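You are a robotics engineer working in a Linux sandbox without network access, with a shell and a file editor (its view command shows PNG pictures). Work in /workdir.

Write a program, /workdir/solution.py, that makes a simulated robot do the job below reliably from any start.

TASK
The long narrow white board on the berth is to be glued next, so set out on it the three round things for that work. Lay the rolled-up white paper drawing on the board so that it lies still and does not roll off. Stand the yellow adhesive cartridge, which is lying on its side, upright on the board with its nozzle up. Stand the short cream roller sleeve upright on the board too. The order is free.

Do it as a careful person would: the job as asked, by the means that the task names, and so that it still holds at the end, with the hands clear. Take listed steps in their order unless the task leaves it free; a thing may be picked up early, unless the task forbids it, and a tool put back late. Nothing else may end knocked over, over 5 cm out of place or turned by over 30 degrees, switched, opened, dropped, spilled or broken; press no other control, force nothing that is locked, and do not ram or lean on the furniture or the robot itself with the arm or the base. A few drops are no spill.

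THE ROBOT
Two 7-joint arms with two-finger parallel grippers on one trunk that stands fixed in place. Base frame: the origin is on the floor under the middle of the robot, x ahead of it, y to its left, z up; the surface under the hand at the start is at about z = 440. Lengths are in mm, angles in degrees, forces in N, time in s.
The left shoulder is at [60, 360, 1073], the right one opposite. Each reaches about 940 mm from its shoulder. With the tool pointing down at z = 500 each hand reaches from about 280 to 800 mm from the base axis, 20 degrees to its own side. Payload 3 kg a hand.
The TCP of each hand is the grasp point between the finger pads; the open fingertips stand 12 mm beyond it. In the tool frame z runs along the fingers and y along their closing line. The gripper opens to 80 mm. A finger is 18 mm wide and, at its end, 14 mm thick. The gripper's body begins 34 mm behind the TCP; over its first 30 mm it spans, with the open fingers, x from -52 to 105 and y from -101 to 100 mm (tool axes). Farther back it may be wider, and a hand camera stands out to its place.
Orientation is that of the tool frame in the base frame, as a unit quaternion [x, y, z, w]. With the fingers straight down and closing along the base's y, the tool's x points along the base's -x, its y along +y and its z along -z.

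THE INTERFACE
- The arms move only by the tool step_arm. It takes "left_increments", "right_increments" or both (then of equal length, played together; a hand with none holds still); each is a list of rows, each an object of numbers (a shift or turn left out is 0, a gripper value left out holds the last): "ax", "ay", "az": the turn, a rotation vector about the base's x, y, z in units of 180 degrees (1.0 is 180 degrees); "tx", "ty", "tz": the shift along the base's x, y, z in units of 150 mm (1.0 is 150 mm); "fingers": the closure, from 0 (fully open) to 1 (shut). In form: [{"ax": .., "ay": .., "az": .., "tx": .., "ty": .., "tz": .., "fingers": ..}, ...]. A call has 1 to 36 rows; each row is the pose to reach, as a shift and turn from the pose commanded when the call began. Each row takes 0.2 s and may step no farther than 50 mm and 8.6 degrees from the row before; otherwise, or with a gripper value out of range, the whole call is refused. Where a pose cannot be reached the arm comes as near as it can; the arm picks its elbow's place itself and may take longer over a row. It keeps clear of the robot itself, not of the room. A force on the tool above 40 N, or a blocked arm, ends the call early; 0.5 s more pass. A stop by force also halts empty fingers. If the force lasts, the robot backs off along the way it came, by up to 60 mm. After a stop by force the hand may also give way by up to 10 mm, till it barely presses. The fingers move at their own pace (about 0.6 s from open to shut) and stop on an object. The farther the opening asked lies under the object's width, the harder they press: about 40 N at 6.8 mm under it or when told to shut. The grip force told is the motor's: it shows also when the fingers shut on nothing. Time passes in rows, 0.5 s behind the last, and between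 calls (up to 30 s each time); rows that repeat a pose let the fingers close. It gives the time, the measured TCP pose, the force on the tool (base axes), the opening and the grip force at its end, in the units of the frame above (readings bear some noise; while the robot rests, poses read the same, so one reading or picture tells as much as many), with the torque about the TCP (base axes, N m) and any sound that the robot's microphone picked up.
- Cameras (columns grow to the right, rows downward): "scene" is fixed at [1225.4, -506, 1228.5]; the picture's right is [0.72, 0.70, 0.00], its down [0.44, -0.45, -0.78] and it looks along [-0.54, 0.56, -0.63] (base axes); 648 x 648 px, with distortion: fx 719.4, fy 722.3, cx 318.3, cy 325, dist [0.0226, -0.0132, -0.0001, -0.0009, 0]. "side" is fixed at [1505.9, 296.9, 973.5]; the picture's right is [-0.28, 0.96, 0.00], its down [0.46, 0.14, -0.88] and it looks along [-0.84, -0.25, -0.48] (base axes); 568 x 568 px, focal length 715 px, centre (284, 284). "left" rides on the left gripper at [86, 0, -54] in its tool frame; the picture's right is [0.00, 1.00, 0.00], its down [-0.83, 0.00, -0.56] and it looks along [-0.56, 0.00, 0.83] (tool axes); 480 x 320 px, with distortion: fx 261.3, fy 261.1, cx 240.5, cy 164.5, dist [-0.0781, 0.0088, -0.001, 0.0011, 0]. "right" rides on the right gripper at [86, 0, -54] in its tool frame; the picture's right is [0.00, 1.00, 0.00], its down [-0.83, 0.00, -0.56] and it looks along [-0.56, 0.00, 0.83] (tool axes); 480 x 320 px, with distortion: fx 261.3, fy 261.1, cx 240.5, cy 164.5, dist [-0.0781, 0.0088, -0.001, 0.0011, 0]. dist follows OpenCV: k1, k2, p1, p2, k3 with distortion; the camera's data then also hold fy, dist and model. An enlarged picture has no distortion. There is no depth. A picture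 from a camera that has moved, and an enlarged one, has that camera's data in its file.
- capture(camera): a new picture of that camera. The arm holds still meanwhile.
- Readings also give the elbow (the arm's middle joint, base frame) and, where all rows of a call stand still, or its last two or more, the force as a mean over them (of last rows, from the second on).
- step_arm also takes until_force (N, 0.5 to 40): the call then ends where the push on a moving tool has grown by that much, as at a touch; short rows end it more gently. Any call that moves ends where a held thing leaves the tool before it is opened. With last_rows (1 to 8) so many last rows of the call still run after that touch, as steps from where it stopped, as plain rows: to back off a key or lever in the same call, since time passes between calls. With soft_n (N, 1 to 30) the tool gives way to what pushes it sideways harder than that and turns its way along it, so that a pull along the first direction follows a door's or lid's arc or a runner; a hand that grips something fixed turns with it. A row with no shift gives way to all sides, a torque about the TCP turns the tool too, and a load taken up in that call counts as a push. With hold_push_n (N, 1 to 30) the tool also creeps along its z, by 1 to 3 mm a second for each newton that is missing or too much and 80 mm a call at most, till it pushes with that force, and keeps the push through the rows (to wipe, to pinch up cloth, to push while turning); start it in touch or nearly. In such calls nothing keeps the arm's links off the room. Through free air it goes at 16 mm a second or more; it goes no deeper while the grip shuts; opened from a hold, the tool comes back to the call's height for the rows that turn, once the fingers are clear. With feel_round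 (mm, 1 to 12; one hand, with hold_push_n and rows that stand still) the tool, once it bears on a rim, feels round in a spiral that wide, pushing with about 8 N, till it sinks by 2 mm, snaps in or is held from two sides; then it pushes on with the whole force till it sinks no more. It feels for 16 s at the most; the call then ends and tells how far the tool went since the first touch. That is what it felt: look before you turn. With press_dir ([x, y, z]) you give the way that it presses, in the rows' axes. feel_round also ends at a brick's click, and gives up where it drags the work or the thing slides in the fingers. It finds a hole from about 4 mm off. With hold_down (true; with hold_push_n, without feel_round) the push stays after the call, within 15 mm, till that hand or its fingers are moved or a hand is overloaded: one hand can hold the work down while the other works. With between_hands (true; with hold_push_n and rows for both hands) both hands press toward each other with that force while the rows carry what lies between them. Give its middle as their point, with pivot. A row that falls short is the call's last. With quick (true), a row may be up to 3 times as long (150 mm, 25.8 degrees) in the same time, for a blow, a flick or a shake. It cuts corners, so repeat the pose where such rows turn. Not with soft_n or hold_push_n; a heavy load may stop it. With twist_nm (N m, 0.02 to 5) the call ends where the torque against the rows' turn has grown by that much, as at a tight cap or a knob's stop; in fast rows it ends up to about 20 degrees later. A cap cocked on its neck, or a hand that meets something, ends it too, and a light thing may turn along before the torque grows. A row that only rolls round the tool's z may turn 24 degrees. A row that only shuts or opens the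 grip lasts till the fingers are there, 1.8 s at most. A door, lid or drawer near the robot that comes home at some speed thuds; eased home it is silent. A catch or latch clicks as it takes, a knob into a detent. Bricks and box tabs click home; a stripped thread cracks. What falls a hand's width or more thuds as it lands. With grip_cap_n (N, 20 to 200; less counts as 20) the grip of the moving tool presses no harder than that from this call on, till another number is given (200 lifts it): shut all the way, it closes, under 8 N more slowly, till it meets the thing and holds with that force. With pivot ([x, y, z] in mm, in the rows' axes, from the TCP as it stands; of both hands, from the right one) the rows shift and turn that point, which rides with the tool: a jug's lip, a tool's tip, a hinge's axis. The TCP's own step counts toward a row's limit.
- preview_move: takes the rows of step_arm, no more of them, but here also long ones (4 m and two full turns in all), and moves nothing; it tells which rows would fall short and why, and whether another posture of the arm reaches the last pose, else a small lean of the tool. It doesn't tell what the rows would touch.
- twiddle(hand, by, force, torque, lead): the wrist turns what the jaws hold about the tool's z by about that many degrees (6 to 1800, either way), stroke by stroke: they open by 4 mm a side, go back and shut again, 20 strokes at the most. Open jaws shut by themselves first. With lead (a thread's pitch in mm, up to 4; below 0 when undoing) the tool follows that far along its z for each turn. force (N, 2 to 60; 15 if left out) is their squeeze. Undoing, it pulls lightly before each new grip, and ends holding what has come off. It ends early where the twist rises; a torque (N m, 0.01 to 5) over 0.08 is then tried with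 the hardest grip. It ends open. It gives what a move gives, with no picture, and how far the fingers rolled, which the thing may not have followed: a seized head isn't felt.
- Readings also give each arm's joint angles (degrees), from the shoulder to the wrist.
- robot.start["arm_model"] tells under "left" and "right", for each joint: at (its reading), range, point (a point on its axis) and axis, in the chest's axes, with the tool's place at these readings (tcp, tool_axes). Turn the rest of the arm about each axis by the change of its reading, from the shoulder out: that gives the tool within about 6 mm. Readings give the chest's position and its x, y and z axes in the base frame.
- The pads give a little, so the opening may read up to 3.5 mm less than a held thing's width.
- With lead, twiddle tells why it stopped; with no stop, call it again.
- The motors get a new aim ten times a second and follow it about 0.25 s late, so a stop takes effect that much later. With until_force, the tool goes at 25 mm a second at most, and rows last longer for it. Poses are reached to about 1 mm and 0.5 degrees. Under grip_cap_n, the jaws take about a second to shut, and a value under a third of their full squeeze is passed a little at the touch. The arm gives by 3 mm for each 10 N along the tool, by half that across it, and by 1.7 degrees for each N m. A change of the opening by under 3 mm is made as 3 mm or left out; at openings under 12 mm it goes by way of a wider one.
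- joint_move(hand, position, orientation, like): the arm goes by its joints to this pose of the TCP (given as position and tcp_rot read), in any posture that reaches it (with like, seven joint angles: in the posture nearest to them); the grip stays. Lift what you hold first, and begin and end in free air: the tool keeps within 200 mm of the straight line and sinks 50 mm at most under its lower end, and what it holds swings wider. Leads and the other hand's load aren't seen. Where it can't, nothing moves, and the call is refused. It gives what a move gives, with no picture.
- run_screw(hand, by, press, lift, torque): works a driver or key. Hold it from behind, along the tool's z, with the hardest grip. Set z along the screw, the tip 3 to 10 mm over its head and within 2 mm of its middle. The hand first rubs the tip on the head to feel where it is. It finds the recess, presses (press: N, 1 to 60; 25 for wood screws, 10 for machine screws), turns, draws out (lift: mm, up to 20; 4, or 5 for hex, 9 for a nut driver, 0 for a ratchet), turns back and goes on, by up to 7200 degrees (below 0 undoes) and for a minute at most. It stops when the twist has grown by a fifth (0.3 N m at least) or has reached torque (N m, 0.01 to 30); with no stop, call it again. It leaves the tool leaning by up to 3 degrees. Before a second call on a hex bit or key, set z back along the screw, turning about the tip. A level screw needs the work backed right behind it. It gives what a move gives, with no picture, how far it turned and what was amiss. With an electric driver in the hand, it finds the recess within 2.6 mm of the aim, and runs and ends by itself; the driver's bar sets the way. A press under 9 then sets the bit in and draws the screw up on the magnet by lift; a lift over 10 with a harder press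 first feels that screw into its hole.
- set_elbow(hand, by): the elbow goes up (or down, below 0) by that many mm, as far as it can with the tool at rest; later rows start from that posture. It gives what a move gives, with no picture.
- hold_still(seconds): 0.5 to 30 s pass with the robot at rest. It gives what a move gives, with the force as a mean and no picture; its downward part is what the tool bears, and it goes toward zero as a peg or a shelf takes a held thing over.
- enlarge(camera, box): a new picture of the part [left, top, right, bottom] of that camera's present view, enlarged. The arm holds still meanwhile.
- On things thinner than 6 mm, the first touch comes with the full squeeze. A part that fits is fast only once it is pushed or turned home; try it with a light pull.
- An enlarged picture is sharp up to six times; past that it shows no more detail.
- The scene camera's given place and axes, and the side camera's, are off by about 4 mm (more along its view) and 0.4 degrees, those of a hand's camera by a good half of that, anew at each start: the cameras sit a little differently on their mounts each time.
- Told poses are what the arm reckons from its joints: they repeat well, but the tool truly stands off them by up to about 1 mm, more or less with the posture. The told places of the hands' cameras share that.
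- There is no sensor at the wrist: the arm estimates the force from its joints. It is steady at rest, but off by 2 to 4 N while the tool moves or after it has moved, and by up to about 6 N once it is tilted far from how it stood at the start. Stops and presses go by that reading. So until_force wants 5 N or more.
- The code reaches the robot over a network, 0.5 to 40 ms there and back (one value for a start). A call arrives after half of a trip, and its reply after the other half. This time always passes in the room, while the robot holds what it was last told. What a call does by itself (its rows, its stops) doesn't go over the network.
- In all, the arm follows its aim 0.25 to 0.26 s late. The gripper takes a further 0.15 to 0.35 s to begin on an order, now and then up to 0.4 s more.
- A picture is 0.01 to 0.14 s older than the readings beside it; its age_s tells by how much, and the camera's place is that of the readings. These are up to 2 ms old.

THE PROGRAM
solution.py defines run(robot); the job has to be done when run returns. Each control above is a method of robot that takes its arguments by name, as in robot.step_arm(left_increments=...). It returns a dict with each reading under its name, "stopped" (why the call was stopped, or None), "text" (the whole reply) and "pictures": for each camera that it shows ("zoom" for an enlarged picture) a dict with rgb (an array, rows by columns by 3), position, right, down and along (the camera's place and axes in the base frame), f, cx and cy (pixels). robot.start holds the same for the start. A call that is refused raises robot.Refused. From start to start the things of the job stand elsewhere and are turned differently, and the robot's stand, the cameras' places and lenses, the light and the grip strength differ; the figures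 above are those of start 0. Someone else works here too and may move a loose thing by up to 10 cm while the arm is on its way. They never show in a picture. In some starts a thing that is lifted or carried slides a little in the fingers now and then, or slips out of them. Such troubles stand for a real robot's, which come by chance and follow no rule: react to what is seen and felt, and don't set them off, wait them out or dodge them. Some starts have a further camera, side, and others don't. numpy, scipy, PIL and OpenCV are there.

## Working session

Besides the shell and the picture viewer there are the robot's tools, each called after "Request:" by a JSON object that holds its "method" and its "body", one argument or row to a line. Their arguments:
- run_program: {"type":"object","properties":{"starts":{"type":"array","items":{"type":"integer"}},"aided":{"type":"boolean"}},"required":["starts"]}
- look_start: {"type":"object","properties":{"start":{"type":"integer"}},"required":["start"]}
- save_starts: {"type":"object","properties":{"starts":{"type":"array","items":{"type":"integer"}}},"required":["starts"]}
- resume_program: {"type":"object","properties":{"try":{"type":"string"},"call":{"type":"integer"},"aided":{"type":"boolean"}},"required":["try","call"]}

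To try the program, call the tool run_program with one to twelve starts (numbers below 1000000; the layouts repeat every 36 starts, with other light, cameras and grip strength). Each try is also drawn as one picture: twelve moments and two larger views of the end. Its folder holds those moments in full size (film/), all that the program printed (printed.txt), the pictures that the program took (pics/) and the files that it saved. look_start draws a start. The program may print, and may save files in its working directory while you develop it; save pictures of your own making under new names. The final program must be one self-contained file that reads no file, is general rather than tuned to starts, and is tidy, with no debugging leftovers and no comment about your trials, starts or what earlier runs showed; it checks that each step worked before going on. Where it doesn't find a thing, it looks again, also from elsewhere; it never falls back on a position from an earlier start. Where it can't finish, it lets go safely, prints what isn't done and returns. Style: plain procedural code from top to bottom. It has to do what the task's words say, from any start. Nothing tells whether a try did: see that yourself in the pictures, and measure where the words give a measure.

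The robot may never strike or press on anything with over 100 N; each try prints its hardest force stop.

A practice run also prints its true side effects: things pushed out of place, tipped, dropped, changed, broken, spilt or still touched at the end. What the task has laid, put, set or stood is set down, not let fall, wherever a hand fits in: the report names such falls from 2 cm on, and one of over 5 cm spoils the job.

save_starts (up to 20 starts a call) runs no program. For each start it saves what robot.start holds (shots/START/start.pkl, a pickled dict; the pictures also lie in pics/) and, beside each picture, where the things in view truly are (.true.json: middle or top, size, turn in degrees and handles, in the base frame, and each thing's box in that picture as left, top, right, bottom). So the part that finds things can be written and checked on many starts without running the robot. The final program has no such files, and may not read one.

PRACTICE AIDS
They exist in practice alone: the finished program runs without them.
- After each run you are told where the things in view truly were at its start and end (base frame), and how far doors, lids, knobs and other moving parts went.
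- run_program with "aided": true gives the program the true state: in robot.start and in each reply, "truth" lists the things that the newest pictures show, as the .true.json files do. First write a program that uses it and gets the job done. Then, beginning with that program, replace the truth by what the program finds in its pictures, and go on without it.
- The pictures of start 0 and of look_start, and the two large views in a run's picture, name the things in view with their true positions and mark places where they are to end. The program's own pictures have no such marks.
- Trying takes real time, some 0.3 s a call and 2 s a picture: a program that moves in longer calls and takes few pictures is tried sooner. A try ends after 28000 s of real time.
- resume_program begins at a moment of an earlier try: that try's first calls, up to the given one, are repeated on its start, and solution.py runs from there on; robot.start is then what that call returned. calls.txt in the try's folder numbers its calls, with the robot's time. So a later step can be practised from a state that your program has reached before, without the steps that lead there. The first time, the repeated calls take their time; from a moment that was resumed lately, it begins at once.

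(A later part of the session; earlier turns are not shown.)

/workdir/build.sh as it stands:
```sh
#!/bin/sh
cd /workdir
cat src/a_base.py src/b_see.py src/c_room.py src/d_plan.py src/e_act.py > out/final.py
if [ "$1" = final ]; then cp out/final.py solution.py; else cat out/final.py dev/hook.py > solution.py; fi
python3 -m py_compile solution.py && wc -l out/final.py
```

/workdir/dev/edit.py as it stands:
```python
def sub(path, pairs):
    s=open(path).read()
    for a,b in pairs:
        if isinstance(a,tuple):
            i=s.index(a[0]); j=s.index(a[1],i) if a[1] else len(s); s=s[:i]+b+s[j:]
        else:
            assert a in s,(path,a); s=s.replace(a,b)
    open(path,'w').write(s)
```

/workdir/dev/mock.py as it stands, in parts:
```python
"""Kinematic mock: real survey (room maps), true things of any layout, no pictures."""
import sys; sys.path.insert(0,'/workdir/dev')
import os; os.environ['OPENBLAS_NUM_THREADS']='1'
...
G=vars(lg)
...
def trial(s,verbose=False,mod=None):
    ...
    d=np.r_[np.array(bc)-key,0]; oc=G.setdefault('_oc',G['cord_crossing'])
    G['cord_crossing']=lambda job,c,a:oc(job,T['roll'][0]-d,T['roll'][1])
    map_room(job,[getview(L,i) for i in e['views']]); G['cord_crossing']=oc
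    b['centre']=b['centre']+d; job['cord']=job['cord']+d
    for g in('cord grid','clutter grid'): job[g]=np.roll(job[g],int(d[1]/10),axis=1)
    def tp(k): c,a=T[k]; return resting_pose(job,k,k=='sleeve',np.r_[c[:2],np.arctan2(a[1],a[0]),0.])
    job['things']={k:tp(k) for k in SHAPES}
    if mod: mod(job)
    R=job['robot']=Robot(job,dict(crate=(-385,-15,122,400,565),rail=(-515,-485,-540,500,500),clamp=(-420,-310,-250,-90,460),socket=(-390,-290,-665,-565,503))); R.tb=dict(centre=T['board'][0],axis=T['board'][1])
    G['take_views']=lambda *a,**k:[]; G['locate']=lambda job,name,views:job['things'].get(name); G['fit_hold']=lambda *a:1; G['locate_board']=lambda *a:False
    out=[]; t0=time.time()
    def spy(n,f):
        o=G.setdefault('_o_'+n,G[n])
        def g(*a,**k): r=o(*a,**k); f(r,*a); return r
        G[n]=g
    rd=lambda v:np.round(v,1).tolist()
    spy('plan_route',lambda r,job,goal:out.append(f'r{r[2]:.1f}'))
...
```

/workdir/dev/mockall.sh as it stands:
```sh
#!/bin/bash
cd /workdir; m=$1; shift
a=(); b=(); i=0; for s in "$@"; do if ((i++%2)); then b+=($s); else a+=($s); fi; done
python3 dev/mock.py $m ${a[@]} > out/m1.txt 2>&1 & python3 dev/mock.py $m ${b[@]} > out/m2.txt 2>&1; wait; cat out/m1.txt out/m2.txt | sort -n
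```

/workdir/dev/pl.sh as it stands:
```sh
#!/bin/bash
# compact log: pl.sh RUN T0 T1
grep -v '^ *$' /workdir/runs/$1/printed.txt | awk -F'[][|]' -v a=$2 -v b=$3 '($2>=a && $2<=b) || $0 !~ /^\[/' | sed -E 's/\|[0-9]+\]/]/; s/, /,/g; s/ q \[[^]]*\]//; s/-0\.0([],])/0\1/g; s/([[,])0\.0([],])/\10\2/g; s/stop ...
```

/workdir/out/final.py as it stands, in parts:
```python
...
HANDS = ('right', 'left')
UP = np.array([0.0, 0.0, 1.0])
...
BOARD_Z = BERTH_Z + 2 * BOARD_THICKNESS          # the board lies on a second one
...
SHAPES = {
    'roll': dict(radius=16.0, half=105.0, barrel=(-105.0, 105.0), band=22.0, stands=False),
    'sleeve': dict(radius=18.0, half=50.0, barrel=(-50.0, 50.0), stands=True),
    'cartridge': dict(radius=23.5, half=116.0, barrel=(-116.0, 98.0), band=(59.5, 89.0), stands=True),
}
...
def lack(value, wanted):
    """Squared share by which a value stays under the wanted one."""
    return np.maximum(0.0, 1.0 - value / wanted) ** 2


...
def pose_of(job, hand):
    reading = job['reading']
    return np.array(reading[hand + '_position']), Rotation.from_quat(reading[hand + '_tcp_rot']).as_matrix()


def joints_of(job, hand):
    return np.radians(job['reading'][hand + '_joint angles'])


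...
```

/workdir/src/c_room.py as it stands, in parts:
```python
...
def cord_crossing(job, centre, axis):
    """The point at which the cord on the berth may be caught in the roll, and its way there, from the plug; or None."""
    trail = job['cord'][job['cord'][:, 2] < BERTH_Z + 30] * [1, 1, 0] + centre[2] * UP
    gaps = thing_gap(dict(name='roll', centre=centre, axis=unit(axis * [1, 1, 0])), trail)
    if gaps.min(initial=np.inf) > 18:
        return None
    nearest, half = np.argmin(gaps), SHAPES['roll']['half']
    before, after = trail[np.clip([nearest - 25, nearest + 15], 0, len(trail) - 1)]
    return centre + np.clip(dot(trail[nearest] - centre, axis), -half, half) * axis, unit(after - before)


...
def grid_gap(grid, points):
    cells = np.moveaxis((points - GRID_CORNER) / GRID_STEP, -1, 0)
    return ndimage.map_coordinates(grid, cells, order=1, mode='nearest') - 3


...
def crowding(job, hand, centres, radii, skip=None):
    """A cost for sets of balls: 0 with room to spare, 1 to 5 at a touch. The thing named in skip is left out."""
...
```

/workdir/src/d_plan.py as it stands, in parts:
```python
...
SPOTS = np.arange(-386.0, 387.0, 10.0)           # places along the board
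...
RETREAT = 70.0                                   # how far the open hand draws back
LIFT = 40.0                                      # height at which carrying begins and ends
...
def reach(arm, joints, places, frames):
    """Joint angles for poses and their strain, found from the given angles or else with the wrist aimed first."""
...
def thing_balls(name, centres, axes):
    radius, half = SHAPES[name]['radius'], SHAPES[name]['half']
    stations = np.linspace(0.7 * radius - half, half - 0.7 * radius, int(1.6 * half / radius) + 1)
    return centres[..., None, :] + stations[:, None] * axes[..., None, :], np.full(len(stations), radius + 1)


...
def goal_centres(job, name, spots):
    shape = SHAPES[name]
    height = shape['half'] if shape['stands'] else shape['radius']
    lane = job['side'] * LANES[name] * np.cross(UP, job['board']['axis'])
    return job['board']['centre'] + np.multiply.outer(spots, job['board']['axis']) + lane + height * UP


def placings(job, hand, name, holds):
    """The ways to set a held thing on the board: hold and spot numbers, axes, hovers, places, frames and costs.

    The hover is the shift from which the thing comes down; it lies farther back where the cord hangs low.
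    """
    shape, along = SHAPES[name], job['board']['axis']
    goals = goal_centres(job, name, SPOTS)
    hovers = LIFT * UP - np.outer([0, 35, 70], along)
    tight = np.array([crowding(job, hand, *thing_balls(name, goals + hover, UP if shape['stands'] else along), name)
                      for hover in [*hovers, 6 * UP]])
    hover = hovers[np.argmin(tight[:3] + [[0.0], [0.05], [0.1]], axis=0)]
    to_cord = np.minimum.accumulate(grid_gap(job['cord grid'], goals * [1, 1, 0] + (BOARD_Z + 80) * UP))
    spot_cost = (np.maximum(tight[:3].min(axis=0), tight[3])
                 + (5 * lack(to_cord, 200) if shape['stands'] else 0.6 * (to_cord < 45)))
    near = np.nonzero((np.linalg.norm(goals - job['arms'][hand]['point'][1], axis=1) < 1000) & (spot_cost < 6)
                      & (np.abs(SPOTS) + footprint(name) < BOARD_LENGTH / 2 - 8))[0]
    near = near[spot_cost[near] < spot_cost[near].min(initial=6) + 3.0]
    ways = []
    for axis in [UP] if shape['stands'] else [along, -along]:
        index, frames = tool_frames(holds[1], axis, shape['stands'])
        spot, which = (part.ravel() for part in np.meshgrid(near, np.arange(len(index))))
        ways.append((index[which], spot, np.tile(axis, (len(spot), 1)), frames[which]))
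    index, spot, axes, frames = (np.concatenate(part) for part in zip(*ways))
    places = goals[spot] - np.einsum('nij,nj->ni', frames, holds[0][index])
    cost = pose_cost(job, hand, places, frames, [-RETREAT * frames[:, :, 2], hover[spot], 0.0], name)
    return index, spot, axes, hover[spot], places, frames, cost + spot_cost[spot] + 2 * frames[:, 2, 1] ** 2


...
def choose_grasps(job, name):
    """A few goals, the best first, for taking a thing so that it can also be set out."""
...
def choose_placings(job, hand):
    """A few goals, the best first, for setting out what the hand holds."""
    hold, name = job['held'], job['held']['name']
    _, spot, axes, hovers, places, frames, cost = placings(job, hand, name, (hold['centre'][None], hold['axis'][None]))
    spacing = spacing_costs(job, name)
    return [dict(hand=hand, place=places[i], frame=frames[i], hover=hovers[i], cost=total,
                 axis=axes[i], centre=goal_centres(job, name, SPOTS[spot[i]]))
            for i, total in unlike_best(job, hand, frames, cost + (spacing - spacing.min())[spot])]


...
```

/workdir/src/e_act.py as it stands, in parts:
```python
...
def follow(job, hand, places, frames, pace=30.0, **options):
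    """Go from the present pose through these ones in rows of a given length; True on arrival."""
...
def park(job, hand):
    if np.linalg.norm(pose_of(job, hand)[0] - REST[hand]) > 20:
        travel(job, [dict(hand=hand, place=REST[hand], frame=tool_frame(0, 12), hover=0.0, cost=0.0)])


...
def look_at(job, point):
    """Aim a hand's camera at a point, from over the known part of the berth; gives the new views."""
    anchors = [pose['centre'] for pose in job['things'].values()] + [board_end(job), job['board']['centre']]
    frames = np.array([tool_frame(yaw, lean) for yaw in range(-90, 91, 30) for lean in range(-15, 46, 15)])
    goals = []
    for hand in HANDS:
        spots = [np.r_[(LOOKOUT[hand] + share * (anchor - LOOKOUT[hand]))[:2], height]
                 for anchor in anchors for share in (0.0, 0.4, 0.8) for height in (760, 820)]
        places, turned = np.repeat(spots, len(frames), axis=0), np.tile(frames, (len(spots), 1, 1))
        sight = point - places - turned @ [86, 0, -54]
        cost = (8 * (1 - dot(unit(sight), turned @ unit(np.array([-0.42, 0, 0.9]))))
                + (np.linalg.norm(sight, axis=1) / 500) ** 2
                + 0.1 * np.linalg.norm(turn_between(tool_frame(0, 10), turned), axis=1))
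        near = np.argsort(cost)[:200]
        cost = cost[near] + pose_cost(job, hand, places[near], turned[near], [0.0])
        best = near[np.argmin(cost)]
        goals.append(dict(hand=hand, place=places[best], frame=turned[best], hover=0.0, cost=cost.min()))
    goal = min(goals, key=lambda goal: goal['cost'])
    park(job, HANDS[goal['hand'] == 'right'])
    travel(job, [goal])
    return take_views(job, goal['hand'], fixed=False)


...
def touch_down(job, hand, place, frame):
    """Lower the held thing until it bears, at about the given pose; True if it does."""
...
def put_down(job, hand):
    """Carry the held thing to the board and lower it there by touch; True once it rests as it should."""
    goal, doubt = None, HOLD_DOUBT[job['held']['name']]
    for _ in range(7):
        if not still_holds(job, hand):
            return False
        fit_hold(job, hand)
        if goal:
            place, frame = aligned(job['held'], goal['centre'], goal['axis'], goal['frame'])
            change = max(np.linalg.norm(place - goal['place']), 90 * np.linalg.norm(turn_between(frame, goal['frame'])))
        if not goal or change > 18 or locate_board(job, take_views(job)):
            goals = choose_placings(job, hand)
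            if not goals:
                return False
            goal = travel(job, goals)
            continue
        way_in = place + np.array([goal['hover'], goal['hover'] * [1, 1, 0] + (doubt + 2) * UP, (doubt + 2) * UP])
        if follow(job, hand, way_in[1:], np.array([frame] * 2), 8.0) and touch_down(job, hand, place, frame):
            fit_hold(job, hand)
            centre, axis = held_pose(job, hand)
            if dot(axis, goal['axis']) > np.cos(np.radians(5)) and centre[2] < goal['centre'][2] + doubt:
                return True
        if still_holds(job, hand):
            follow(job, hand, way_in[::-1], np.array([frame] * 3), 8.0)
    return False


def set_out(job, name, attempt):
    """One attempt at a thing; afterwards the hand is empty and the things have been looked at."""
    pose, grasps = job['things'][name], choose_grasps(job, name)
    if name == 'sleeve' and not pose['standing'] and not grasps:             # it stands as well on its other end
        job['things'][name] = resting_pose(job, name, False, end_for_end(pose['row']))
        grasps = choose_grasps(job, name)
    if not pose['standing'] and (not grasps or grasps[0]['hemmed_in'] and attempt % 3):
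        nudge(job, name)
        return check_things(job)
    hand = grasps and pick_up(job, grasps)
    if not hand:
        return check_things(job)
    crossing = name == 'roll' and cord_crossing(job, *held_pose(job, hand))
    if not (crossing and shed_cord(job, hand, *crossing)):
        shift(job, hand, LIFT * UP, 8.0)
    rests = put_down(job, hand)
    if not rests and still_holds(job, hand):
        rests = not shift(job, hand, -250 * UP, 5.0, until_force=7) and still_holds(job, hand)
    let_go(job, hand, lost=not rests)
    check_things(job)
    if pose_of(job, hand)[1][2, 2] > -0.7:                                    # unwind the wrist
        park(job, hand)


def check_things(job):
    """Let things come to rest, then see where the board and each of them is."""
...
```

```bash
cd /workdir && cat > out/ed6.py <<'EOF'
import sys; sys.path.insert(0,'/workdir/dev')
from edit import sub
sub('src/d_plan.py',[
(('    """The ways to set a held thing on the board:',"    near = np.nonzero((np.linalg"),
'''    """The ways to set a held thing on the board: hold and spot numbers, axes, places, frames and costs.

    Nothing goes under the cord, and what can topple stays well short of it.
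    """
    shape, along, goals = SHAPES[name], job['board']['axis'], goal_centres(job, name, SPOTS)
    to_cord = np.minimum.accumulate(grid_gap(job['cord grid'], goals * [1, 1, 0] + (BOARD_Z + 80) * UP))
    spot_cost = np.max([crowding(job, hand, *thing_balls(name, goals + rise * UP, UP if shape['stands'] else along), name)
                        for rise in range(0, 151, 25)], axis=0)
    spot_cost += 5 * lack(to_cord, 200) if shape['stands'] else 0.6 * (to_cord < 45)
'''),
("[-RETREAT * frames[:, :, 2], hover[spot], 0.0], name)\n    return index, spot, axes, hover[spot], places, frames,",
 "[-RETREAT * frames[:, :, 2], LIFT * UP, 0.0], name)\n    return index, spot, axes, places, frames,"),
("_, spot, axes, hovers, places, frames, cost = placings","_, spot, axes, places, frames, cost = placings"),
("hover=hovers[i]","hover=LIFT * UP"),
])
sub('src/e_act.py',[
("""        way_in = place + np.array([goal['hover'], goal['hover'] * [1, 1, 0] + (doubt + 2) * UP, (doubt + 2) * UP])
        if follow(job, hand, way_in[1:], np.array([frame] * 2), 8.0) and touch_down(job, hand, place, frame):
""","""        way_in, frames = place + np.outer([LIFT, doubt + 2], UP), np.array([frame, frame])
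        if follow(job, hand, way_in, frames, 8.0) and touch_down(job, hand, place, frame):
"""),
("follow(job, hand, way_in[::-1], np.array([frame] * 3), 8.0)","follow(job, hand, way_in[::-1], frames, 8.0)"),
("crossing = name == 'roll' and cord_crossing(","crossing = name == 'roll' and job['caught'] and cord_crossing("),
])
sub('src/c_room.py',[("if gaps.min(initial=np.inf) > 18:","if gaps.min(initial=np.inf) > 9:")])
sub('dev/mock.py',[("socket=(-390,-290,-665,-565,503)","socket=(-395,-295,-665,-565,462),plug=(-364,-324,-635,-591,503)")])
EOF
python3 out/ed6.py; ./build.sh; dev/mockall.sh q 108 110 117 121 127 120 130 126 1 3 6 7 10 11 14 16 21 60 25 26 27 28 30 31 32 33 34 35
```

```text
1507 out/final.py
 1 YYY | R r2.2 r0.2 @-186 2.0 r2.1 r1.2 | S r2.4 r0.3 @-336 2.3 r0.7 | C r3.8 r0.2 @-386 3.1 r2.6 r0.3 || cord17r+ thin20c+ mg9 sh0 rows305 23s
 3 YYY | R r2.2 r0.3 @-186 2.1 r1.2 | S r1.3 r0.3 @-326 1.2 r0.7 | C l1.6 r0.3 r0.4 @-386 1.1 r1.4 r0.5 || thin25s+ rail6r- mg8 sh0 rows336 28s
 6 YYY | R r2.4 r0.1 @-186 1.5 r1.3 | S r1.2 r0.2 @-326 1.1 r0.7 | C r2.1 r0.2 @-386 1.6 r1.6 r0.3 || cord15r- thin20c- mg12 sh0 rows262 23s
 7 YYY | S r2.5 r0.1 @-326 2.4 r0.6 | C r1.5 r0.2 @-386 1.1 r1.7 r1.5 r0.3 | R r2.7 r0.3 shedTruez[0.2, 0.7, -0.7] @-186 2.7 r4.4 r3.8 r0.4 || cord7r+ mg9 sh0 rows321 28s
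10 YYY | R r2.8 r0.2 @-196 2.7 r2.8 r2.7 | S r2.4 r0.2 @-336 2.3 r0.7 | C r3.3 r0.2 @-386 2.7 r2.7 r2.5 r2.5 r0.3 || cord15r+ thin20c+ rail7r+ mg8 sh0 rows278 25s
11 YYY | R r3.0 r0.2 @-196 2.9 r2.1 r2.2 | S r2.5 r0.2 @-336 2.4 r0.7 | C r3.4 r0.2 @-386 2.7 r2.7 r2.6 r2.5 r0.3 || cord15r+ thin20c+ mg8 sh0 rows281 27s
14 YYY | R r1.8 r0.1 @-186 1.7 r0.9 | S r1.3 r0.2 @-326 1.2 r0.7 | C l1.6 r0.3 r0.4 @-386 1.1 r1.4 r0.5 || cord19s+ thin25s+ mg9 sh0 rows289 23s
16 YYY | R r1.7 r0.2 @-186 1.6 r0.7 | S r1.2 r0.2 @-326 1.2 r0.7 | C r1.9 r0.2 @-386 1.4 r1.8 r0.4 || thin23c- mg8 sh0 rows265 21s
21 YYY | R r2.1 r0.2 @-186 1.9 r1.9 r1.9 | S r1.2 r0.3 @-326 1.2 r0.7 | C r1.9 r0.2 @-386 1.4 r1.9 r0.4 || cord15r+ thin23c- rail16r+ mg8 sh0 rows281 27s
25 YYY | R r2.2 r0.2 @-186 2.1 r2.1 r1.2 | S r2.4 r0.3 @-336 2.3 r0.7 | C r3.8 r0.2 @-386 3.1 r2.6 r0.3 || cord17r+ thin20c+ mg8 sh0 rows296 24s
26 YYY | R r1.7 r0.2 @-186 1.6 r1.4 r1.4 | S r1.2 r0.3 @-326 1.1 r0.7 | C r2.1 r0.2 @-386 1.6 r1.7 r0.3 || cord19r+ thin20c- clam21r+ mg9 sh0 rows272 25s
27 YYY | R r2.1 r0.2 @-186 2.1 r2.2 r1.2 | S r2.4 r0.3 @-336 2.3 r0.7 | C r3.8 r0.2 @-386 3.1 r2.6 r0.3 || cord17r+ thin20c+ mg10 sh0 rows305 28s
28 YYY | S r2.5 r0.2 @-326 2.5 r0.5 | C r1.5 r0.2 @-386 1.1 r1.7 r1.6 r0.3 | R r2.8 r0.3 shedTruez[0.2, 0.7, -0.7] @-186 2.5 r4.4 r4.7 r0.4 || cord7r+ mg0 sh14 rows355 37s
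30 YYY | R r1.9 r0.2 @-186 1.8 r1.3 | S r1.4 r0.2 @-326 1.4 r0.7 | C r2.3 r0.2 @-386 1.6 r1.6 r0.3 || cord19r+ thin20c- mg8 sh0 rows284 23s
31 YYY | R r2.5 r0.2 @-186 2.3 r2.2 r1.3 | S l2.8 r0.3 r0.4 @-336 2.5 r0.7 | C r3.5 r0.3 r0.3 @-386 3.1 r2.6 r0.3 || cord17r+ thin20c+ mg9 sh0 rows368 31s
32 YYY | R r1.6 r0.2 @-186 1.4 r1.3 | S r1.6 r0.3 @-326 1.4 r0.8 | C l2.5 r0.4 r0.4 @-386 1.5 r2.2 r1.6 r0.4 || cord19r+ thin22c+ mg4 sh0 rows337 27s
33 YYY | R r2.8 r0.4 @-196 2.7 r1.1 | S r2.7 r0.4 @-336 2.4 r0.6 | C r3.6 r0.2 @-386 3.1 r2.6 r0.3 || cord17r+ thin20c+ mg5 sh0 rows270 24s
34 YYY | R r2.2 r0.2 @-186 2.0 r2.0 r2.4 | S r1.3 r0.3 @-326 1.2 r0.7 | C r1.9 r0.2 @-386 1.4 r1.6 r0.3 || cord7r+ thin23c- rail15r+ mg10 sh0 rows266 19s
35 YYY | R r2.1 r0.2 @-186 2.0 r2.0 r2.4 | S r1.3 r0.2 @-326 1.4 r0.7 | C r2.0 r0.2 @-386 1.4 r1.6 r0.3 || cord7r+ thin23c- mg9 sh0 rows278 23s
60 YYY | S r1.8 r0.1 @-326 1.5 r0.5 | C r2.2 r0.2 @-386 1.3 r1.8 r0.3 | R r1.2 r0.4 shedTruez[0.2, 0.7, -0.7] @-186 1.4 r2.1 r2.1 r0.4 || cord17r+ crat24s+ mg12 sh0 rows366 28s
108 YYY | S r1.8 r0.1 @-326 1.8 r0.5 | C l1.7 r0.3 r0.4 @-386 1.3 r1.6 r0.4 | R r1.4 r0.3 shedTruez[0.2, 0.6, -0.7] @-186 1.6 r2.8 r2.7 r0.3 || cord21r+ thin23c- mg10 sh0 rows343 32s
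110 YYY | S r1.3 r0.1 @-326 1.3 r0.5 | C r1.5 r0.2 @-386 1.1 r1.6 r1.5 r0.3 | R r0.8 r0.3 shedTruez[0.2, 0.6, -0.7] @-186 1.1 r2.1 r0.3 || cord19r+ mg9 sh0 rows333 26s
117 YYn | R r9.3 r0.2 NUDGE | R r4.0 r0.1 @-196 2.7 r2.4 | S r2.7 r0.3 @-336 2.4 r0.7 | C r3.2 r0.2 @-386 2.9 r12.9 r12.9 r9.7 @-386 2.9 r12.9 r12.9 r9.7 @-386 2.9 r12.9 r12.9 r9.7 @-386 2.9 r12.9 r12.9 r9.7 @-386 2.9 r12.9 r12.9 r9.7 @-386 2.9 r12.9 r12.9 r9.7 @-386 2.9 r12.9 r12.9 r9.7 | C l7.5 r0.4 NUDGE | C l6.0 r0.4 r0.4 @-386 3.7 r11.7 @-386 3.7 r11.7 @-386 3.7 r11.7 @-386 3.7 r11.7 @-386 3.7 r11.7 @-386 3.7 r11.7 @-386 3.7 r11.7 r1.4 || cord-26c+[666, 94, 535] thin-13c+[666, 94, 471] rail-0r-[345, -298, 458] sock14r+ mg0 sh181 rows582 71s
120 YYY | R r2.8 r0.2 @-196 2.7 r1.7 | S r2.7 r0.2 @-336 2.5 r0.7 | C r4.0 r0.2 @-386 3.6 r3.0 r0.3 || cord17r+ thin15c- crat25s- mg8 sh0 rows326 26s
121 YYY | R l2.2 r0.2 @114 1.1 r1.0 | S l0.7 r0.2 @-206 0.4 r0.5 | C l1.0 r0.1 @-286 0.5 r1.2 r0.3 || cord22r- rail1r-[467, 27, 458] plug24r+ mg9 sh0 rows307 20s
126 YYY | S r3.1 r0.4 @-326 2.4 r0.5 | C r1.6 r0.2 @-386 1.1 r1.8 r1.6 r0.3 | R r3.0 r0.3 shedTruez[0.2, 0.6, -0.7] @-186 2.4 r4.2 r4.4 r0.3 || cord10r+ mg3 sh0 rows337 26s
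127 YYY | R r2.4 r0.2 @-186 2.2 r2.1 r2.1 | S r1.6 r0.2 @-326 1.3 r0.6 | C r2.2 r0.2 @-386 1.4 r1.7 r0.3 || cord9r+ thin23c- mg7 sh0 rows271 24s
130 YYY | R r2.3 r0.2 @-186 2.2 r1.4 | S r1.2 r0.3 @-326 1.2 r0.7 | C r1.9 r0.2 @-386 1.4 r1.6 r0.3 || cord23r+ thin23c- mg10 sh0 rows264 21s
```

```bash
cd /workdir && cat > dev/t_route.py <<'EOF'
import sys; sys.path.insert(0,'/workdir/dev')
import mock; from mock import *
class Stop(Exception): pass
o=G['plan_route']
def pr(job,goal):
    r=o(job,goal); h=goal['hand']; q=joints_of(job,h); e=reach(job['arms'][h],q,(goal['place']+goal['hover'])[None],goal['frame'][None])
    print(h[0],job['held'] and job['held']['name'],'q',np.round(np.degrees(q)).astype(int).tolist(),'->',np.round(np.degrees(e[0][0])).astype(int).tolist(),f'{e[1][0]:.1f} r{r[2]:.1f}','z',np.round(goal['frame'][:,2],1).tolist())
    if r[2]>8:
        n[0]+=1
        if n[0]>2: raise Stop
    return r
G['plan_route']=pr
for s in sys.argv[1:]:
    n=[0]
    try: trial(int(s))
    except Stop: pass
EOF
python3 dev/t_route.py 117 16
```

```text
r None q [14, 34, 6, 120, 2, 41, 18] -> [2, 49, 2, 151, 1, 0, -177] 0.0 r0.2 z [-0.3, 0.0, -0.9]
r None q [-27, 54, 15, 137, -63, 20, -131] -> [15, 54, -5, 131, -120, 7, -137] 0.0 r0.1 z [0.0, -0.2, -1.0]
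r roll q [-5, 70, 7, 121, -124, 20, -147] -> [19, 81, 30, 86, -84, 33, 98] 0.1 r2.4 z [0.2, 0.0, -1.0]
r None q [29, 71, 18, 93, -71, 23, 97] -> [-13, 65, 23, 92, -56, 24, 47] 0.1 r0.3 z [0.2, -0.0, -1.0]
r sleeve q [-10, 82, 22, 74, -56, 25, 43] -> [39, 62, 16, 102, -70, 21, 103] 0.0 r0.7 z [0.2, 0.0, -1.0]
r None q [36, 58, 20, 107, -73, 24, 105] -> [3, 66, 20, 106, -67, 11, 95] 0.1 r0.2 z [0.1, 0.2, -1.0]
r cartridge q [10, 81, 17, 89, -62, 10, 90] -> [9, 76, 26, 120, 123, 75, -25] 0.2 r12.9 z [0.2, 1.0, 0.0]
r cartridge q [10, 81, 17, 89, -62, 10, 90] -> [11, 74, 24, 110, 89, 67, -2] 0.2 r12.9 z [-0.3, 0.9, 0.0]
r cartridge q [10, 81, 17, 89, -62, 10, 90] -> [15, 78, 24, 93, 55, 76, 20] 0.2 r9.7 z [-0.8, 0.6, 0.0]
r None q [23, 30, 2, 133, -4, 18, 30] -> [22, 55, -3, 144, -8, -20, 38] 0.0 r0.2 z [-0.0, 0.0, -1.0]
r roll q [21, 72, -1, 130, -3, -22, 34] -> [56, 80, -6, 72, 12, 28, 40] 0.0 r0.7 z [-0.0, -0.0, -1.0]
r None q [53, 74, -3, 78, 5, 28, 43] -> [21, 69, 0, 71, 5, 49, 18] 0.0 r0.2 z [-0.2, 0.0, -1.0]
r sleeve q [22, 80, -1, 65, 7, 44, 17] -> [59, 62, 4, 97, 11, 26, 51] 0.0 r0.7 z [-0.2, 0.0, -1.0]
r None q [59, 58, 4, 98, 12, 29, 50] -> [34, 60, 7, 116, 9, -4, 46] 0.0 r0.2 z [0.1, 0.2, -1.0]
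r cartridge q [38, 76, 6, 98, 16, -2, 41] -> [38, 68, 8, 107, 100, 82, 3] 0.1 r1.8 z [-0.5, 0.9, 0.0]
r None q [-3, 87, 35, 105, 60, 54, 9] -> [3, -6, 26, 143, 11, 54, 22] 0.1 r0.4 z [-0.2, 0.0, -1.0]
16 YYY | R r1.7 r0.2 @-186 1.6 r0.7 | S r1.2 r0.2 @-326 1.2 r0.7 | C r1.9 r0.2 @-386 1.4 r1.8 r0.4 || thin23c- mg8 sh0 rows265 21s
```

```bash
cd /workdir && cat > out/ed7.py <<'EOF'
import sys; sys.path.insert(0,'/workdir/dev')
from edit import sub
sub('src/e_act.py',[
("""    check_things(job)
    if pose_of(job, hand)[1][2, 2] > -0.7:                                    # unwind the wrist
        park(job, hand)
""","""    return check_things(job)
"""),
("""    pose, grasps = job['things'][name], choose_grasps(job, name)
""","""    for hand in HANDS:
        if abs(joints_of(job, hand)[4]) > np.radians(35):                    # a twisted forearm unwinds at its rest
            park(job, hand)
    pose, grasps = job['things'][name], choose_grasps(job, name)
"""),
])
EOF
python3 out/ed7.py; ./build.sh; python3 dev/t_route.py 117 | tail -12; dev/mockall.sh q 108 125 28 128
```

```text
1508 out/final.py
r None q [14, 34, 6, 120, 2, 41, 18] -> [2, 49, 2, 151, 1, 0, -177] 0.0 r0.2 z [-0.3, 0.0, -0.9]
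r None q [-27, 54, 15, 137, -63, 20, -131] -> [-80, 17, 109, 143, -12, 54, 39] 1.8 r0.3 z [-0.2, 0.0, -1.0]
r None q [14, -6, 16, 143, 9, 54, 23] -> [43, 59, -20, 147, -25, -21, -35] 0.1 r0.4 z [-0.0, -0.2, -1.0]
r roll q [41, 77, -20, 134, -26, -26, -31] -> [53, 73, -5, 93, -17, 8, -115] 0.0 r2.3 z [0.2, 0.0, -1.0]
r roll q [41, 77, -20, 134, -26, -26, -31] -> [30, 85, 18, 63, -20, 43, 45] 0.1 r1.0 z [-0.2, -0.0, -1.0]
r None q [44, 79, -2, 66, 12, 44, 31] -> [16, 64, -6, 83, 10, 33, 4] 0.0 r0.4 z [-0.0, 0.0, -1.0]
r sleeve q [15, 79, -6, 69, 11, 32, 5] -> [67, 60, -6, 105, 19, 16, 46] 0.0 r1.0 z [-0.0, 0.0, -1.0]
r None q [68, 55, -7, 108, 19, 18, 46] -> [26, 61, 8, 112, 15, 0, 33] 0.0 r0.2 z [0.1, 0.2, -1.0]
r cartridge q [31, 77, 6, 94, 23, 2, 27] -> [31, 68, 11, 123, 136, 90, -15] 0.1 r2.4 z [0.2, 1.0, 0.0]
r cartridge q [31, 77, 6, 94, 23, 2, 27] -> [30, 69, 7, 110, 103, 83, 0] 0.1 r2.3 z [-0.3, 0.9, 0.0]
r None q [-10, 87, 28, 120, 105, 66, -31] -> [-25, -9, 54, 142, 16, 55, 18] 0.5 r0.3 z [-0.2, 0.0, -1.0]
117 YYY | R r9.3 r0.2 NUDGE r0.3 | R r4.1 r0.4 @-196 2.6 r2.3 r1.0 | S r3.6 r0.4 @-336 3.6 r1.0 | C r3.4 r0.2 @-386 2.9 r2.4 r2.3 r0.3 || cord23c+ thin17s+ rail-0r-[345, -298, 458] sock14r+ mg7 sh0 rows414 28s
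28 YYY | S r2.5 r0.2 @-326 2.5 r0.5 | C r1.5 r0.2 @-386 1.1 r1.7 r1.6 r0.3 | R r2.8 r0.3 shedTruez[0.2, 0.7, -0.7] @-186 2.5 r4.4 r4.7 r0.4 || cord7r+ mg0 sh14 rows355 26s
108 YYY | S r1.8 r0.1 @-326 1.8 r0.5 | C l1.7 r0.3 r0.4 @-386 1.3 r1.6 | R r1.4 r0.4 r0.3 shedTruez[0.2, 0.6, -0.7] @-186 1.6 r2.8 r2.7 r0.3 || cord21r+ thin23c- mg10 sh0 rows343 30s
125 YYY | S l1.9 r0.2 r0.4 @-326 1.8 r0.5 r0.3 | C l1.7 r0.3 @-386 1.3 r1.7 | R r1.3 r0.3 r0.3 shedTruez[0.0, 0.7, -0.7] @-186 1.3 r2.7 r2.6 r0.3 || cord8r+ thin23c- mg5 sh0 rows418 34s
128 YYY | S r2.1 r0.1 @-326 2.1 r0.5 | C r1.7 r0.2 @-386 1.4 r1.6 r0.3 | R r1.8 r0.3 shedTruez[0.2, 0.7, -0.7] @-186 2.0 r3.5 r3.4 r0.3 || cord13r+ thin23c- mg8 sh0 rows325 25s
```

Request:
{"method": "run_program", "body": {
  "starts": [180,195,161,164,173,162]
}}

```text
start 180: the program ran to its end; ended at 184 s after 87 calls; force stops 0; side effects: none; picture: runs/031_start180/film.png
truly, at the start (base frame, mm): roller sleeve middle [666.0, -151.0, 490.0], turned 59.0 degrees; lining board middle [650.0, 186.0, 473.0], turned -86.0 degrees; rolled joinery drawing middle [506.0, -195.0, 467.0], turned 145.0 degrees; bonding adhesive cartridge middle [488.0, 20.0, 463.0], turned -108.0 degrees; work light cord middle [563.0, 74.0, 796.0]; lining board middle [670.0, 198.0, 451.0], turned -87.0 degrees; brass tee middle [483.0, 389.0, 459.0], turned -95.0 degrees; oak wedge middle [560.0, 390.0, 454.0], turned -103.0 degrees; parts crate middle [430.0, 445.0, 502.0], turned -87.0 degrees; work light plug middle [350.0, -450.0, 482.0], turned 0.0 degrees; brass hinge middle [560.0, 505.0, 447.0], turned -79.0 degrees; door catch middle [475.0, 505.0, 455.0], turned -99.0 degrees; bronze union middle [590.0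, 555.0, 469.0], turned -90.0 degrees
truly, at the end (base frame, mm): roller sleeve middle [325.0, 185.0, 534.0], turned 56.0 degrees; lining board middle [650.0, 186.0, 473.0], turned -86.0 degrees; rolled joinery drawing middle [466.0, 156.0, 500.0], turned -176.0 degrees; bonding adhesive cartridge middle [267.0, 140.0, 600.0], turned -165.0 degrees; work light cord middle [564.0, 85.0, 797.0]

start 195: the program ran to its end; ended at 215 s after 108 calls; force stops 0; side effects: none; picture: runs/031_start195/film.png
truly, at the start (base frame, mm): roller sleeve middle [744.0, -185.0, 490.0], turned -97.0 degrees; lining board middle [700.0, 86.0, 473.0], turned -86.0 degrees; rolled joinery drawing middle [570.0, -248.0, 466.0], turned 173.0 degrees; bonding adhesive cartridge middle [538.0, -80.0, 463.0], turned -108.0 degrees; work light cord middle [624.0, -29.0, 797.0]; oak wedge middle [610.0, 290.0, 454.0], turned -103.0 degrees; brass tee middle [533.0, 289.0, 459.0], turned -95.0 degrees; lining board middle [720.0, 98.0, 451.0], turned -88.0 degrees; parts crate middle [480.0, 345.0, 502.0], turned -87.0 degrees; brass hinge middle [610.0, 405.0, 447.0], turned -79.0 degrees; door catch middle [525.0, 405.0, 455.0], turned -99.0 degrees; bronze union middle [640.0, 455.0, 469.0], turned -90.0 degrees; deck cleat middle [440.0, 405.0, 460.0], turned -87.0 degrees; work light plug middle [400.0, -550.0, 482.0], turned 0.0 degrees; brass hinge middle [355.0, 405.0, 447.0], turned -102.0 degrees; small clamp middle [348.0, -114.0, 449.0], turned -80.0 degrees
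truly, at the end (base frame, mm): roller sleeve middle [373.0, 83.0, 534.0], turned -100.0 degrees; lining board middle [700.0, 86.0, 473.0], turned -86.0 degrees; rolled joinery drawing middle [509.0, 55.0, 500.0], turned 173.0 degrees; bonding adhesive cartridge middle [316.0, 40.0, 600.0], turned 165.0 degrees; work light cord middle [589.0, 0.0, 794.0]

start 161: the program ran to its end; ended at 184 s after 88 calls; force stops 0; side effects: none; picture: runs/031_start161/film.png
truly, at the start (base frame, mm): roller sleeve middle [677.0, 59.0, 490.0], turned 26.0 degrees; lining board middle [650.0, 186.0, 473.0], turned -86.0 degrees; rolled joinery drawing middle [508.0, -143.0, 467.0], turned 32.0 degrees; bonding adhesive cartridge middle [488.0, 20.0, 463.0], turned -108.0 degrees; work light cord middle [573.0, 91.0, 798.0]; oak wedge middle [560.0, 390.0, 454.0], turned -103.0 degrees; lining board middle [670.0, 198.0, 451.0], turned -88.0 degrees; parts crate middle [430.0, 445.0, 502.0], turned -87.0 degrees; brass hinge middle [560.0, 505.0, 447.0], turned -79.0 degrees; bronze union middle [590.0, 555.0, 469.0], turned -90.0 degrees; door catch middle [475.0, 505.0, 455.0], turned -99.0 degrees; work light plug middle [350.0, -450.0, 482.0], turned 0.0 degrees; deck cleat middle [390.0, 505.0, 460.0], turned -87.0 degrees
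truly, at the end (base frame, mm): roller sleeve middle [323.0, 186.0, 534.0], turned 65.0 degrees; lining board middle [650.0, 186.0, 473.0], turned -86.0 degrees; rolled joinery drawing middle [462.0, 153.0, 500.0], turned 4.0 degrees; bonding adhesive cartridge middle [272.0, 137.0, 600.0], turned -164.0 degrees; work light cord middle [535.0, 94.0, 792.0]

start 164: the program ran to its end; ended at 187 s after 96 calls; force stops 0; side effects: none; picture: runs/031_start164/film.png
truly, at the start (base frame, mm): roller sleeve middle [684.0, -74.0, 490.0], turned -109.0 degrees; lining board middle [650.0, 136.0, 473.0], turned -86.0 degrees; rolled joinery drawing middle [507.0, -267.0, 469.0], turned 156.0 degrees; bonding adhesive cartridge middle [488.0, -30.0, 463.0], turned -108.0 degrees; work light cord middle [573.0, 25.0, 797.0]; lining board middle [670.0, 148.0, 451.0], turned -88.0 degrees; oak wedge middle [560.0, 340.0, 454.0], turned -103.0 degrees; brass tee middle [483.0, 339.0, 459.0], turned -95.0 degrees; parts crate middle [430.0, 395.0, 502.0], turned -87.0 degrees; small clamp middle [298.0, -64.0, 449.0], turned -80.0 degrees; oak wedge middle [390.0, 340.0, 454.0], turned -99.0 degrees; work light plug middle [350.0, -500.0, 482.0], turned 0.0 degrees; brass hinge middle [560.0, 455.0, 447.0], turned -79.0 degrees; door catch middle [475.0, 455.0, 455.0], turned -99.0 degrees
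truly, at the end (base frame, mm): roller sleeve middle [319.0, 139.0, 534.0], turned -109.0 degrees; lining board middle [650.0, 136.0, 473.0], turned -86.0 degrees; rolled joinery drawing middle [466.0, 107.0, 500.0], turned -177.0 degrees; bonding adhesive cartridge middle [266.0, 98.0, 600.0], turned -165.0 degrees; work light cord middle [557.0, 51.0, 796.0]

start 173: the simulator could not run this start; take another

start 162: the program ran to its end; ended at 176 s after 87 calls; force stops 0; side effects: none; picture: runs/031_start162/film.png
truly, at the start (base frame, mm): roller sleeve middle [731.0, -47.0, 490.0], turned 75.0 degrees; lining board middle [700.0, 136.0, 473.0], turned -86.0 degrees; rolled joinery drawing middle [512.0, -346.0, 466.0], turned -80.0 degrees; bonding adhesive cartridge middle [538.0, -30.0, 463.0], turned -108.0 degrees; work light cord middle [611.0, 26.0, 796.0]; brass tee middle [533.0, 339.0, 459.0], turned -95.0 degrees; oak wedge middle [610.0, 340.0, 454.0], turned -103.0 degrees; parts crate middle [480.0, 395.0, 502.0], turned -87.0 degrees; lining board middle [720.0, 148.0, 451.0], turned -88.0 degrees; door catch middle [525.0, 455.0, 455.0], turned -99.0 degrees; brass hinge middle [610.0, 455.0, 447.0], turned -79.0 degrees; work light plug middle [400.0, -500.0, 482.0], turned 0.0 degrees; bronze union middle [640.0, 505.0, 469.0], turned -90.0 degrees; deck cleat middle [440.0, 455.0, 460.0], turned -87.0 degrees; brass hinge middle [355.0, 455.0, 447.0], turned -102.0 degrees
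truly, at the end (base frame, mm): roller sleeve middle [375.0, 137.0, 534.0], turned 107.0 degrees; lining board middle [700.0, 136.0, 473.0], turned -86.0 degrees; rolled joinery drawing middle [514.0, 106.0, 500.0], turned -176.0 degrees; bonding adhesive cartridge middle [319.0, 95.0, 600.0], turned 165.0 degrees; work light cord middle [596.0, 69.0, 796.0]
```

View /workdir/runs/031_start195/film.png

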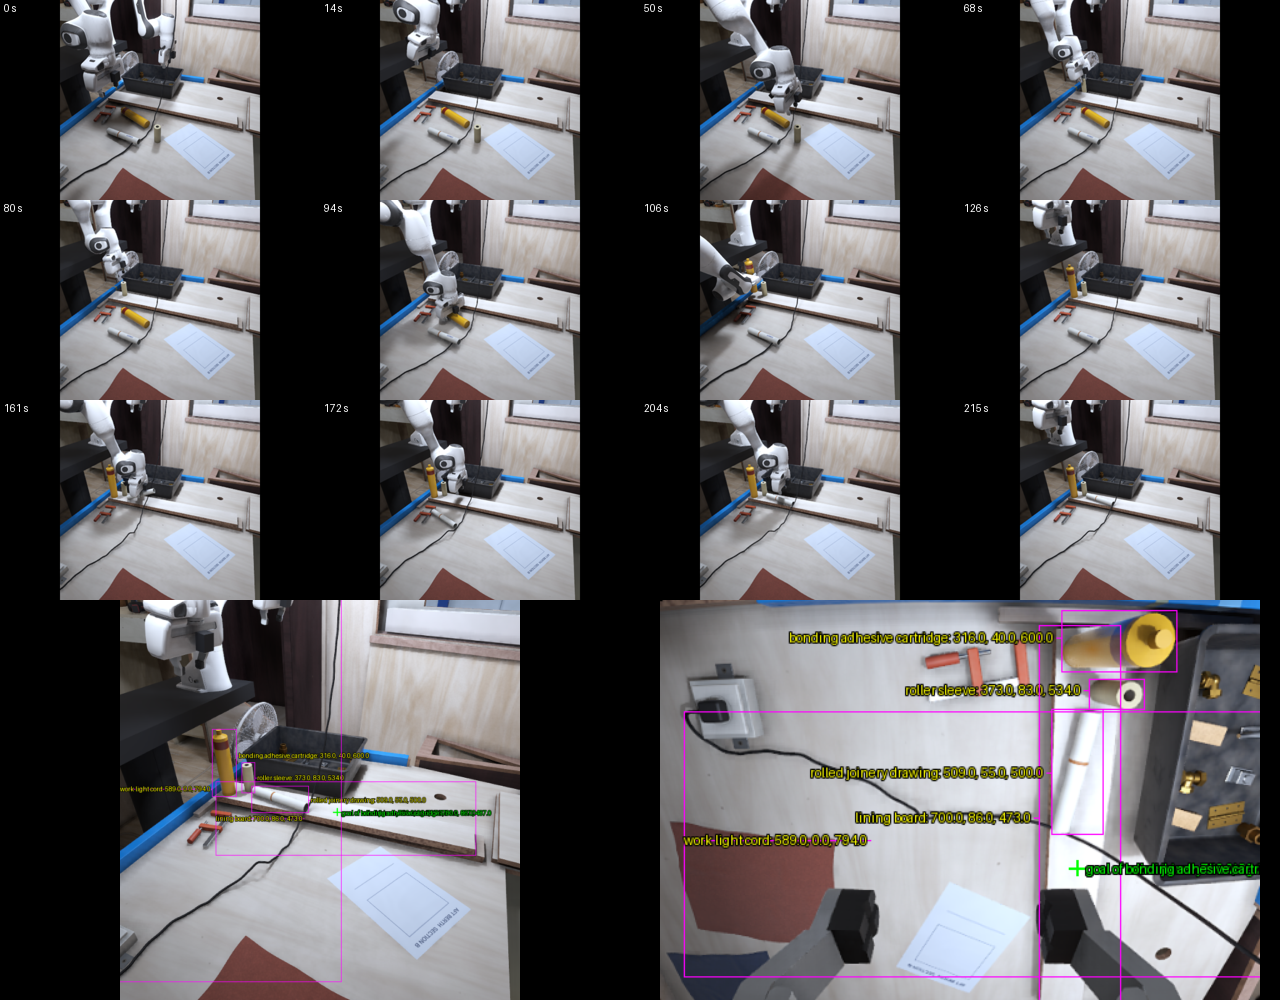

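```bash
cd /workdir && cp -r src out/src_031 && dev/pl.sh 031_start195 20 230 135 | grep -v "route\|loc .* kept" | cut -c1-135 | awk '{print}' | sed -n 1,140p | grep -v " loc " 
```

```text
[22] send r 9 [550,-147,760] z [0,0,-1.0] e1 w 80.0 g 0 F [1,0,-1] 
[22] BOARD board_ [698,85,484] ax[1.0,0.08,0] m0.71
[22] stock True board_ [698,85,484] ax[1.0,0.08,0] m0.71
[22] BOARD board_ [699,84,484] ax[1.0,0.08,0] m0.77
[22] stock True board_ [699,84,484] ax[1.0,0.08,0] m0.77
[22] cord [[490,-565,443],[672,-121,443],[641,87,635]] {'scene': [2,-4,-7],'side': [-4,-1,-5]}
[22] grasps sleeve [('r',1.85,[5,0,32],[0.2,0,-1.0],[-1.0,0,-0.2]),('r',1.88,[5,0,32],[0.2,0.1,-1.0],[-0.9,-0.5,-0.2])]
[50] send r 7 [719,-187,649] z [0.2,0,-1.0] e1 w 58.0 g 0 F [0,-1,1] 
[52] send r 6 [733,-187,582] z [0.2,0,-1.0] e1 w 58.0 g 0 F [1,2,0] 
[55] send r 13 [743,-187,521] z [0.2,0,-1.0] e1 w 58.0 g 0 F [-1,0,0] 
[58] send r 3 [743,-187,522] z [0.2,0,-1.0] e0 w 21.7 g 17 F [-1,0,0] 
[61] send r 6 [742,-187,561] z [0.2,0,-1.0] e1 w 21.4 g 17 F [0,1,0] 
[61] placings [(1.83,-326,[0.2,0,-1.0],[-1.0,0,-0.2]),(1.85,-326,[0.1,0.1,-1.0],[-0.8,-0.6,-0.2])]
[68] send r 22 [372,83,606] z [0.2,0,-1.0] e1 w 21.4 g 17 F [0,1,0] 
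[70] send r 3 [372,84,589] z [0.2,0,-1.0] e1 w 21.4 g 18 F [0,0,0] 
[72] send r 15 [372,83,578] z [0.2,0,-1.0] e26 w 21.4 g 18 F [0,0,2] STOP7: force
[73] send r 11 [372,83,578] z [0.2,0,-1.0] e26 w 21.4 g 18 F [0,-1,4] STOP2: force
[75] send r 3 [372,84,578] z [0.2,0,-1.0] e0 w 41.2 g 0 F [1,0,0] 
[76] send r 3 [372,84,578] z [0.2,0,-1.0] e0 w 58.3 g 0 F [1,0,0] 
[78] send r 6 [359,83,647] z [0.2,0,-1.0] e1 w 58.3 g 0 F [1,-1,-1] 
[80] grasps cartridge [('r',1.51,[-15,0,2],[0,0,-1.0],[-0.9,0.3,0]),('r',2.11,[15,0,2],[0,0,-1.0],[0.9,-0.3,0])]
[88] send r 8 [521,-74,596] z [0,0,-1.0] e1 w 69.4 g 0 F [1,0,0] 
[90] send r 6 [525,-77,526] z [0,0,-1.0] e1 w 69.4 g 0 F [1,1,1] 
[94] send r 13 [524,-77,465] z [0,0,-1.0] e0 w 69.4 g 0 F [1,1,2] 
[96] send r 3 [524,-77,465] z [0,0,-1.0] e0 w 46.2 g 36 F [0,1,2] 
[97] send r 6 [524,-77,505] z [0,0,-1.0] e1 w 46.2 g 37 F [0,0,-4] 
[97] hold [20] m0.67 [-17.7,0,4.2] ang 88.4
[97] placings [(1.02,-386,[0,1.0,0],[0,0,1.0]),(1.2,-386,[-0.5,0.9,0],[0,0,1.0])]
[103] send r 13 [434,-49,638] z [-0.7,0.5,-0.6] e1 w 46.2 g 37 F [1,2,-4] 
[106] send r 12 [316,36,657] z [0,1.0,0] e1 w 46.2 g 37 F [0,1,-1] 
[106] hold [21] m0.80 [-19.3,0,5.9] ang 90.1
[108] send r 5 [315,35,634] z [0,1.0,0] e1 w 46.2 g 37 F [0,2,-1] 
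[111] send r 12 [316,35,616] z [0,1.0,0] e11 w 46.2 g 37 F [0,2,-2] STOP10: force
[111] hold [24] m0.81 [-19.7,0,6.4] ang 90.1
[112] send r 3 [316,35,616] z [0,1.0,0] e0 w 52.1 g 0 F [-1,2,2] 
[114] send r 3 [316,35,616] z [0,1.0,0] e0 w 69.1 g 0 F [-1,2,2] 
[116] send r 6 [315,-36,616] z [0,1.0,0] e1 w 69.1 g 0 F [0,3,2] 
[126] send r 18 [420,-140,950] z [-0.2,0,-1.0] e0 w 69.1 g 0 F [2,0,0] 
[126] grasps roll [('r',1.16,[0,0,2],[0.1,0,-1.0],[-1.0,0.1,-0.1]),('r',1.44,[20,0,2],[0.1,0,-1.0],[1.0,-0.1,0.1])]
[131] send r 13 [557,-244,597] z [0.1,0,-1.0] e1 w 54.2 g 0 F [-1,1,1] 
[133] send r 7 [570,-247,525] z [0.1,0,-1.0] e1 w 54.2 g 0 F [0,1,0] 
[136] send r 12 [569,-247,467] z [0.1,0,-1.0] e0 w 54.2 g 0 F [1,0,1] 
[138] send r 3 [568,-246,467] z [0.1,0,-1.0] e0 w 30.4 g 18 F [0,0,1] 
[145] send r 25 [630,-207,564] z [-0.2,0.7,-0.7] e1 w 30.4 g 18 F [-1,2,2] 
[150] send r 24 [773,-32,629] z [0.2,0.7,-0.7] e1 w 30.4 g 18 F [-1,1,0] 
[152] shed True [644,-258,471] [0.36,0.93,0]
[152] placings [(1.4,-186,[0,0,-1.0],[-1.0,-0.1,0]),(2.04,-186,[0,0,-1.0],[1.0,0.1,0])]
[161] send r 23 [517,52,542] z [0,0,-1.0] e1 w 30.4 g 18 F [1,0,0] 
[163] send r 3 [514,52,521] z [0,0,-1.0] e1 w 30.4 g 18 F [2,1,3] 
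[165] send r 14 [515,52,503] z [0,0,-1.0] e15 w 30.4 g 18 F [-1,0,1] STOP10: force
[166] send r 3 [515,52,503] z [0,0,-1.0] e0 w 37.2 g 0 F [-1,0,-1] 
[168] send r 3 [515,52,503] z [0,0,-1.0] e0 w 54.2 g 0 F [-1,0,0] 
[170] send r 6 [515,52,573] z [0,0,-1.0] e0 w 54.2 g 0 F [0,1,-1] 
[172] grasps roll [('r',1.39,[20,0,2],[0,0,-1.0],[-1.0,0.3,0]),('r',1.93,[20,0,2],[0,0,-1.0],[1.0,-0.3,0])]
[179] send r 7 [502,-117,589] z [0,0,-1.0] e1 w 54.2 g 0 F [0,1,0] 
[181] send r 6 [506,-119,518] z [0,0,-1.0] e1 w 54.2 g 0 F [1,1,1] 
[184] send r 12 [500,-117,462] z [0,0,-1.0] e1 w 54.2 g 0 F [0,1,1] 
[186] send r 3 [500,-117,462] z [0,0,-1.0] e0 w 30.1 g 18 F [0,1,1] 
[188] send r 6 [500,-117,502] z [0,0,-1.0] e1 w 30.1 g 19 F [1,1,-2] 
[188] placings [(1.3,-186,[0,0,-1.0],[-1.0,-0.1,0]),(2.36,-186,[0,0,-1.0],[1.0,0.1,0])]
[193] send r 9 [536,53,542] z [0,0.0,-1.0] e0 w 30.1 g 18 F [0,0,-1] 
[195] send r 3 [536,54,520] z [0,0.0,-1.0] e1 w 30.1 g 18 F [1,1,1] 
[197] send r 13 [536,54,511] z [0,0,-1.0] e23 w 30.1 g 18 F [0,0,2] STOP6: force
[198] send r 10 [535,54,510] z [0,0,-1.0] e22 w 30.1 g 18 F [-1,0,1] STOP3: force
[199] send r 3 [535,54,510] z [0,0,-1.0] e0 w 37.2 g 0 F [0,0,0] 
[200] send r 3 [535,54,510] z [0,0,-1.0] e0 w 54.2 g 0 F [0,1,0] 
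[202] send r 6 [535,53,580] z [0,0,-1.0] e1 w 54.2 g 0 F [2,0,0] 
[212] send r 14 [419,-141,949] z [-0.2,0,-1.0] e1 w 54.2 g 0 F [1,2,0] 
All three are set out.
```

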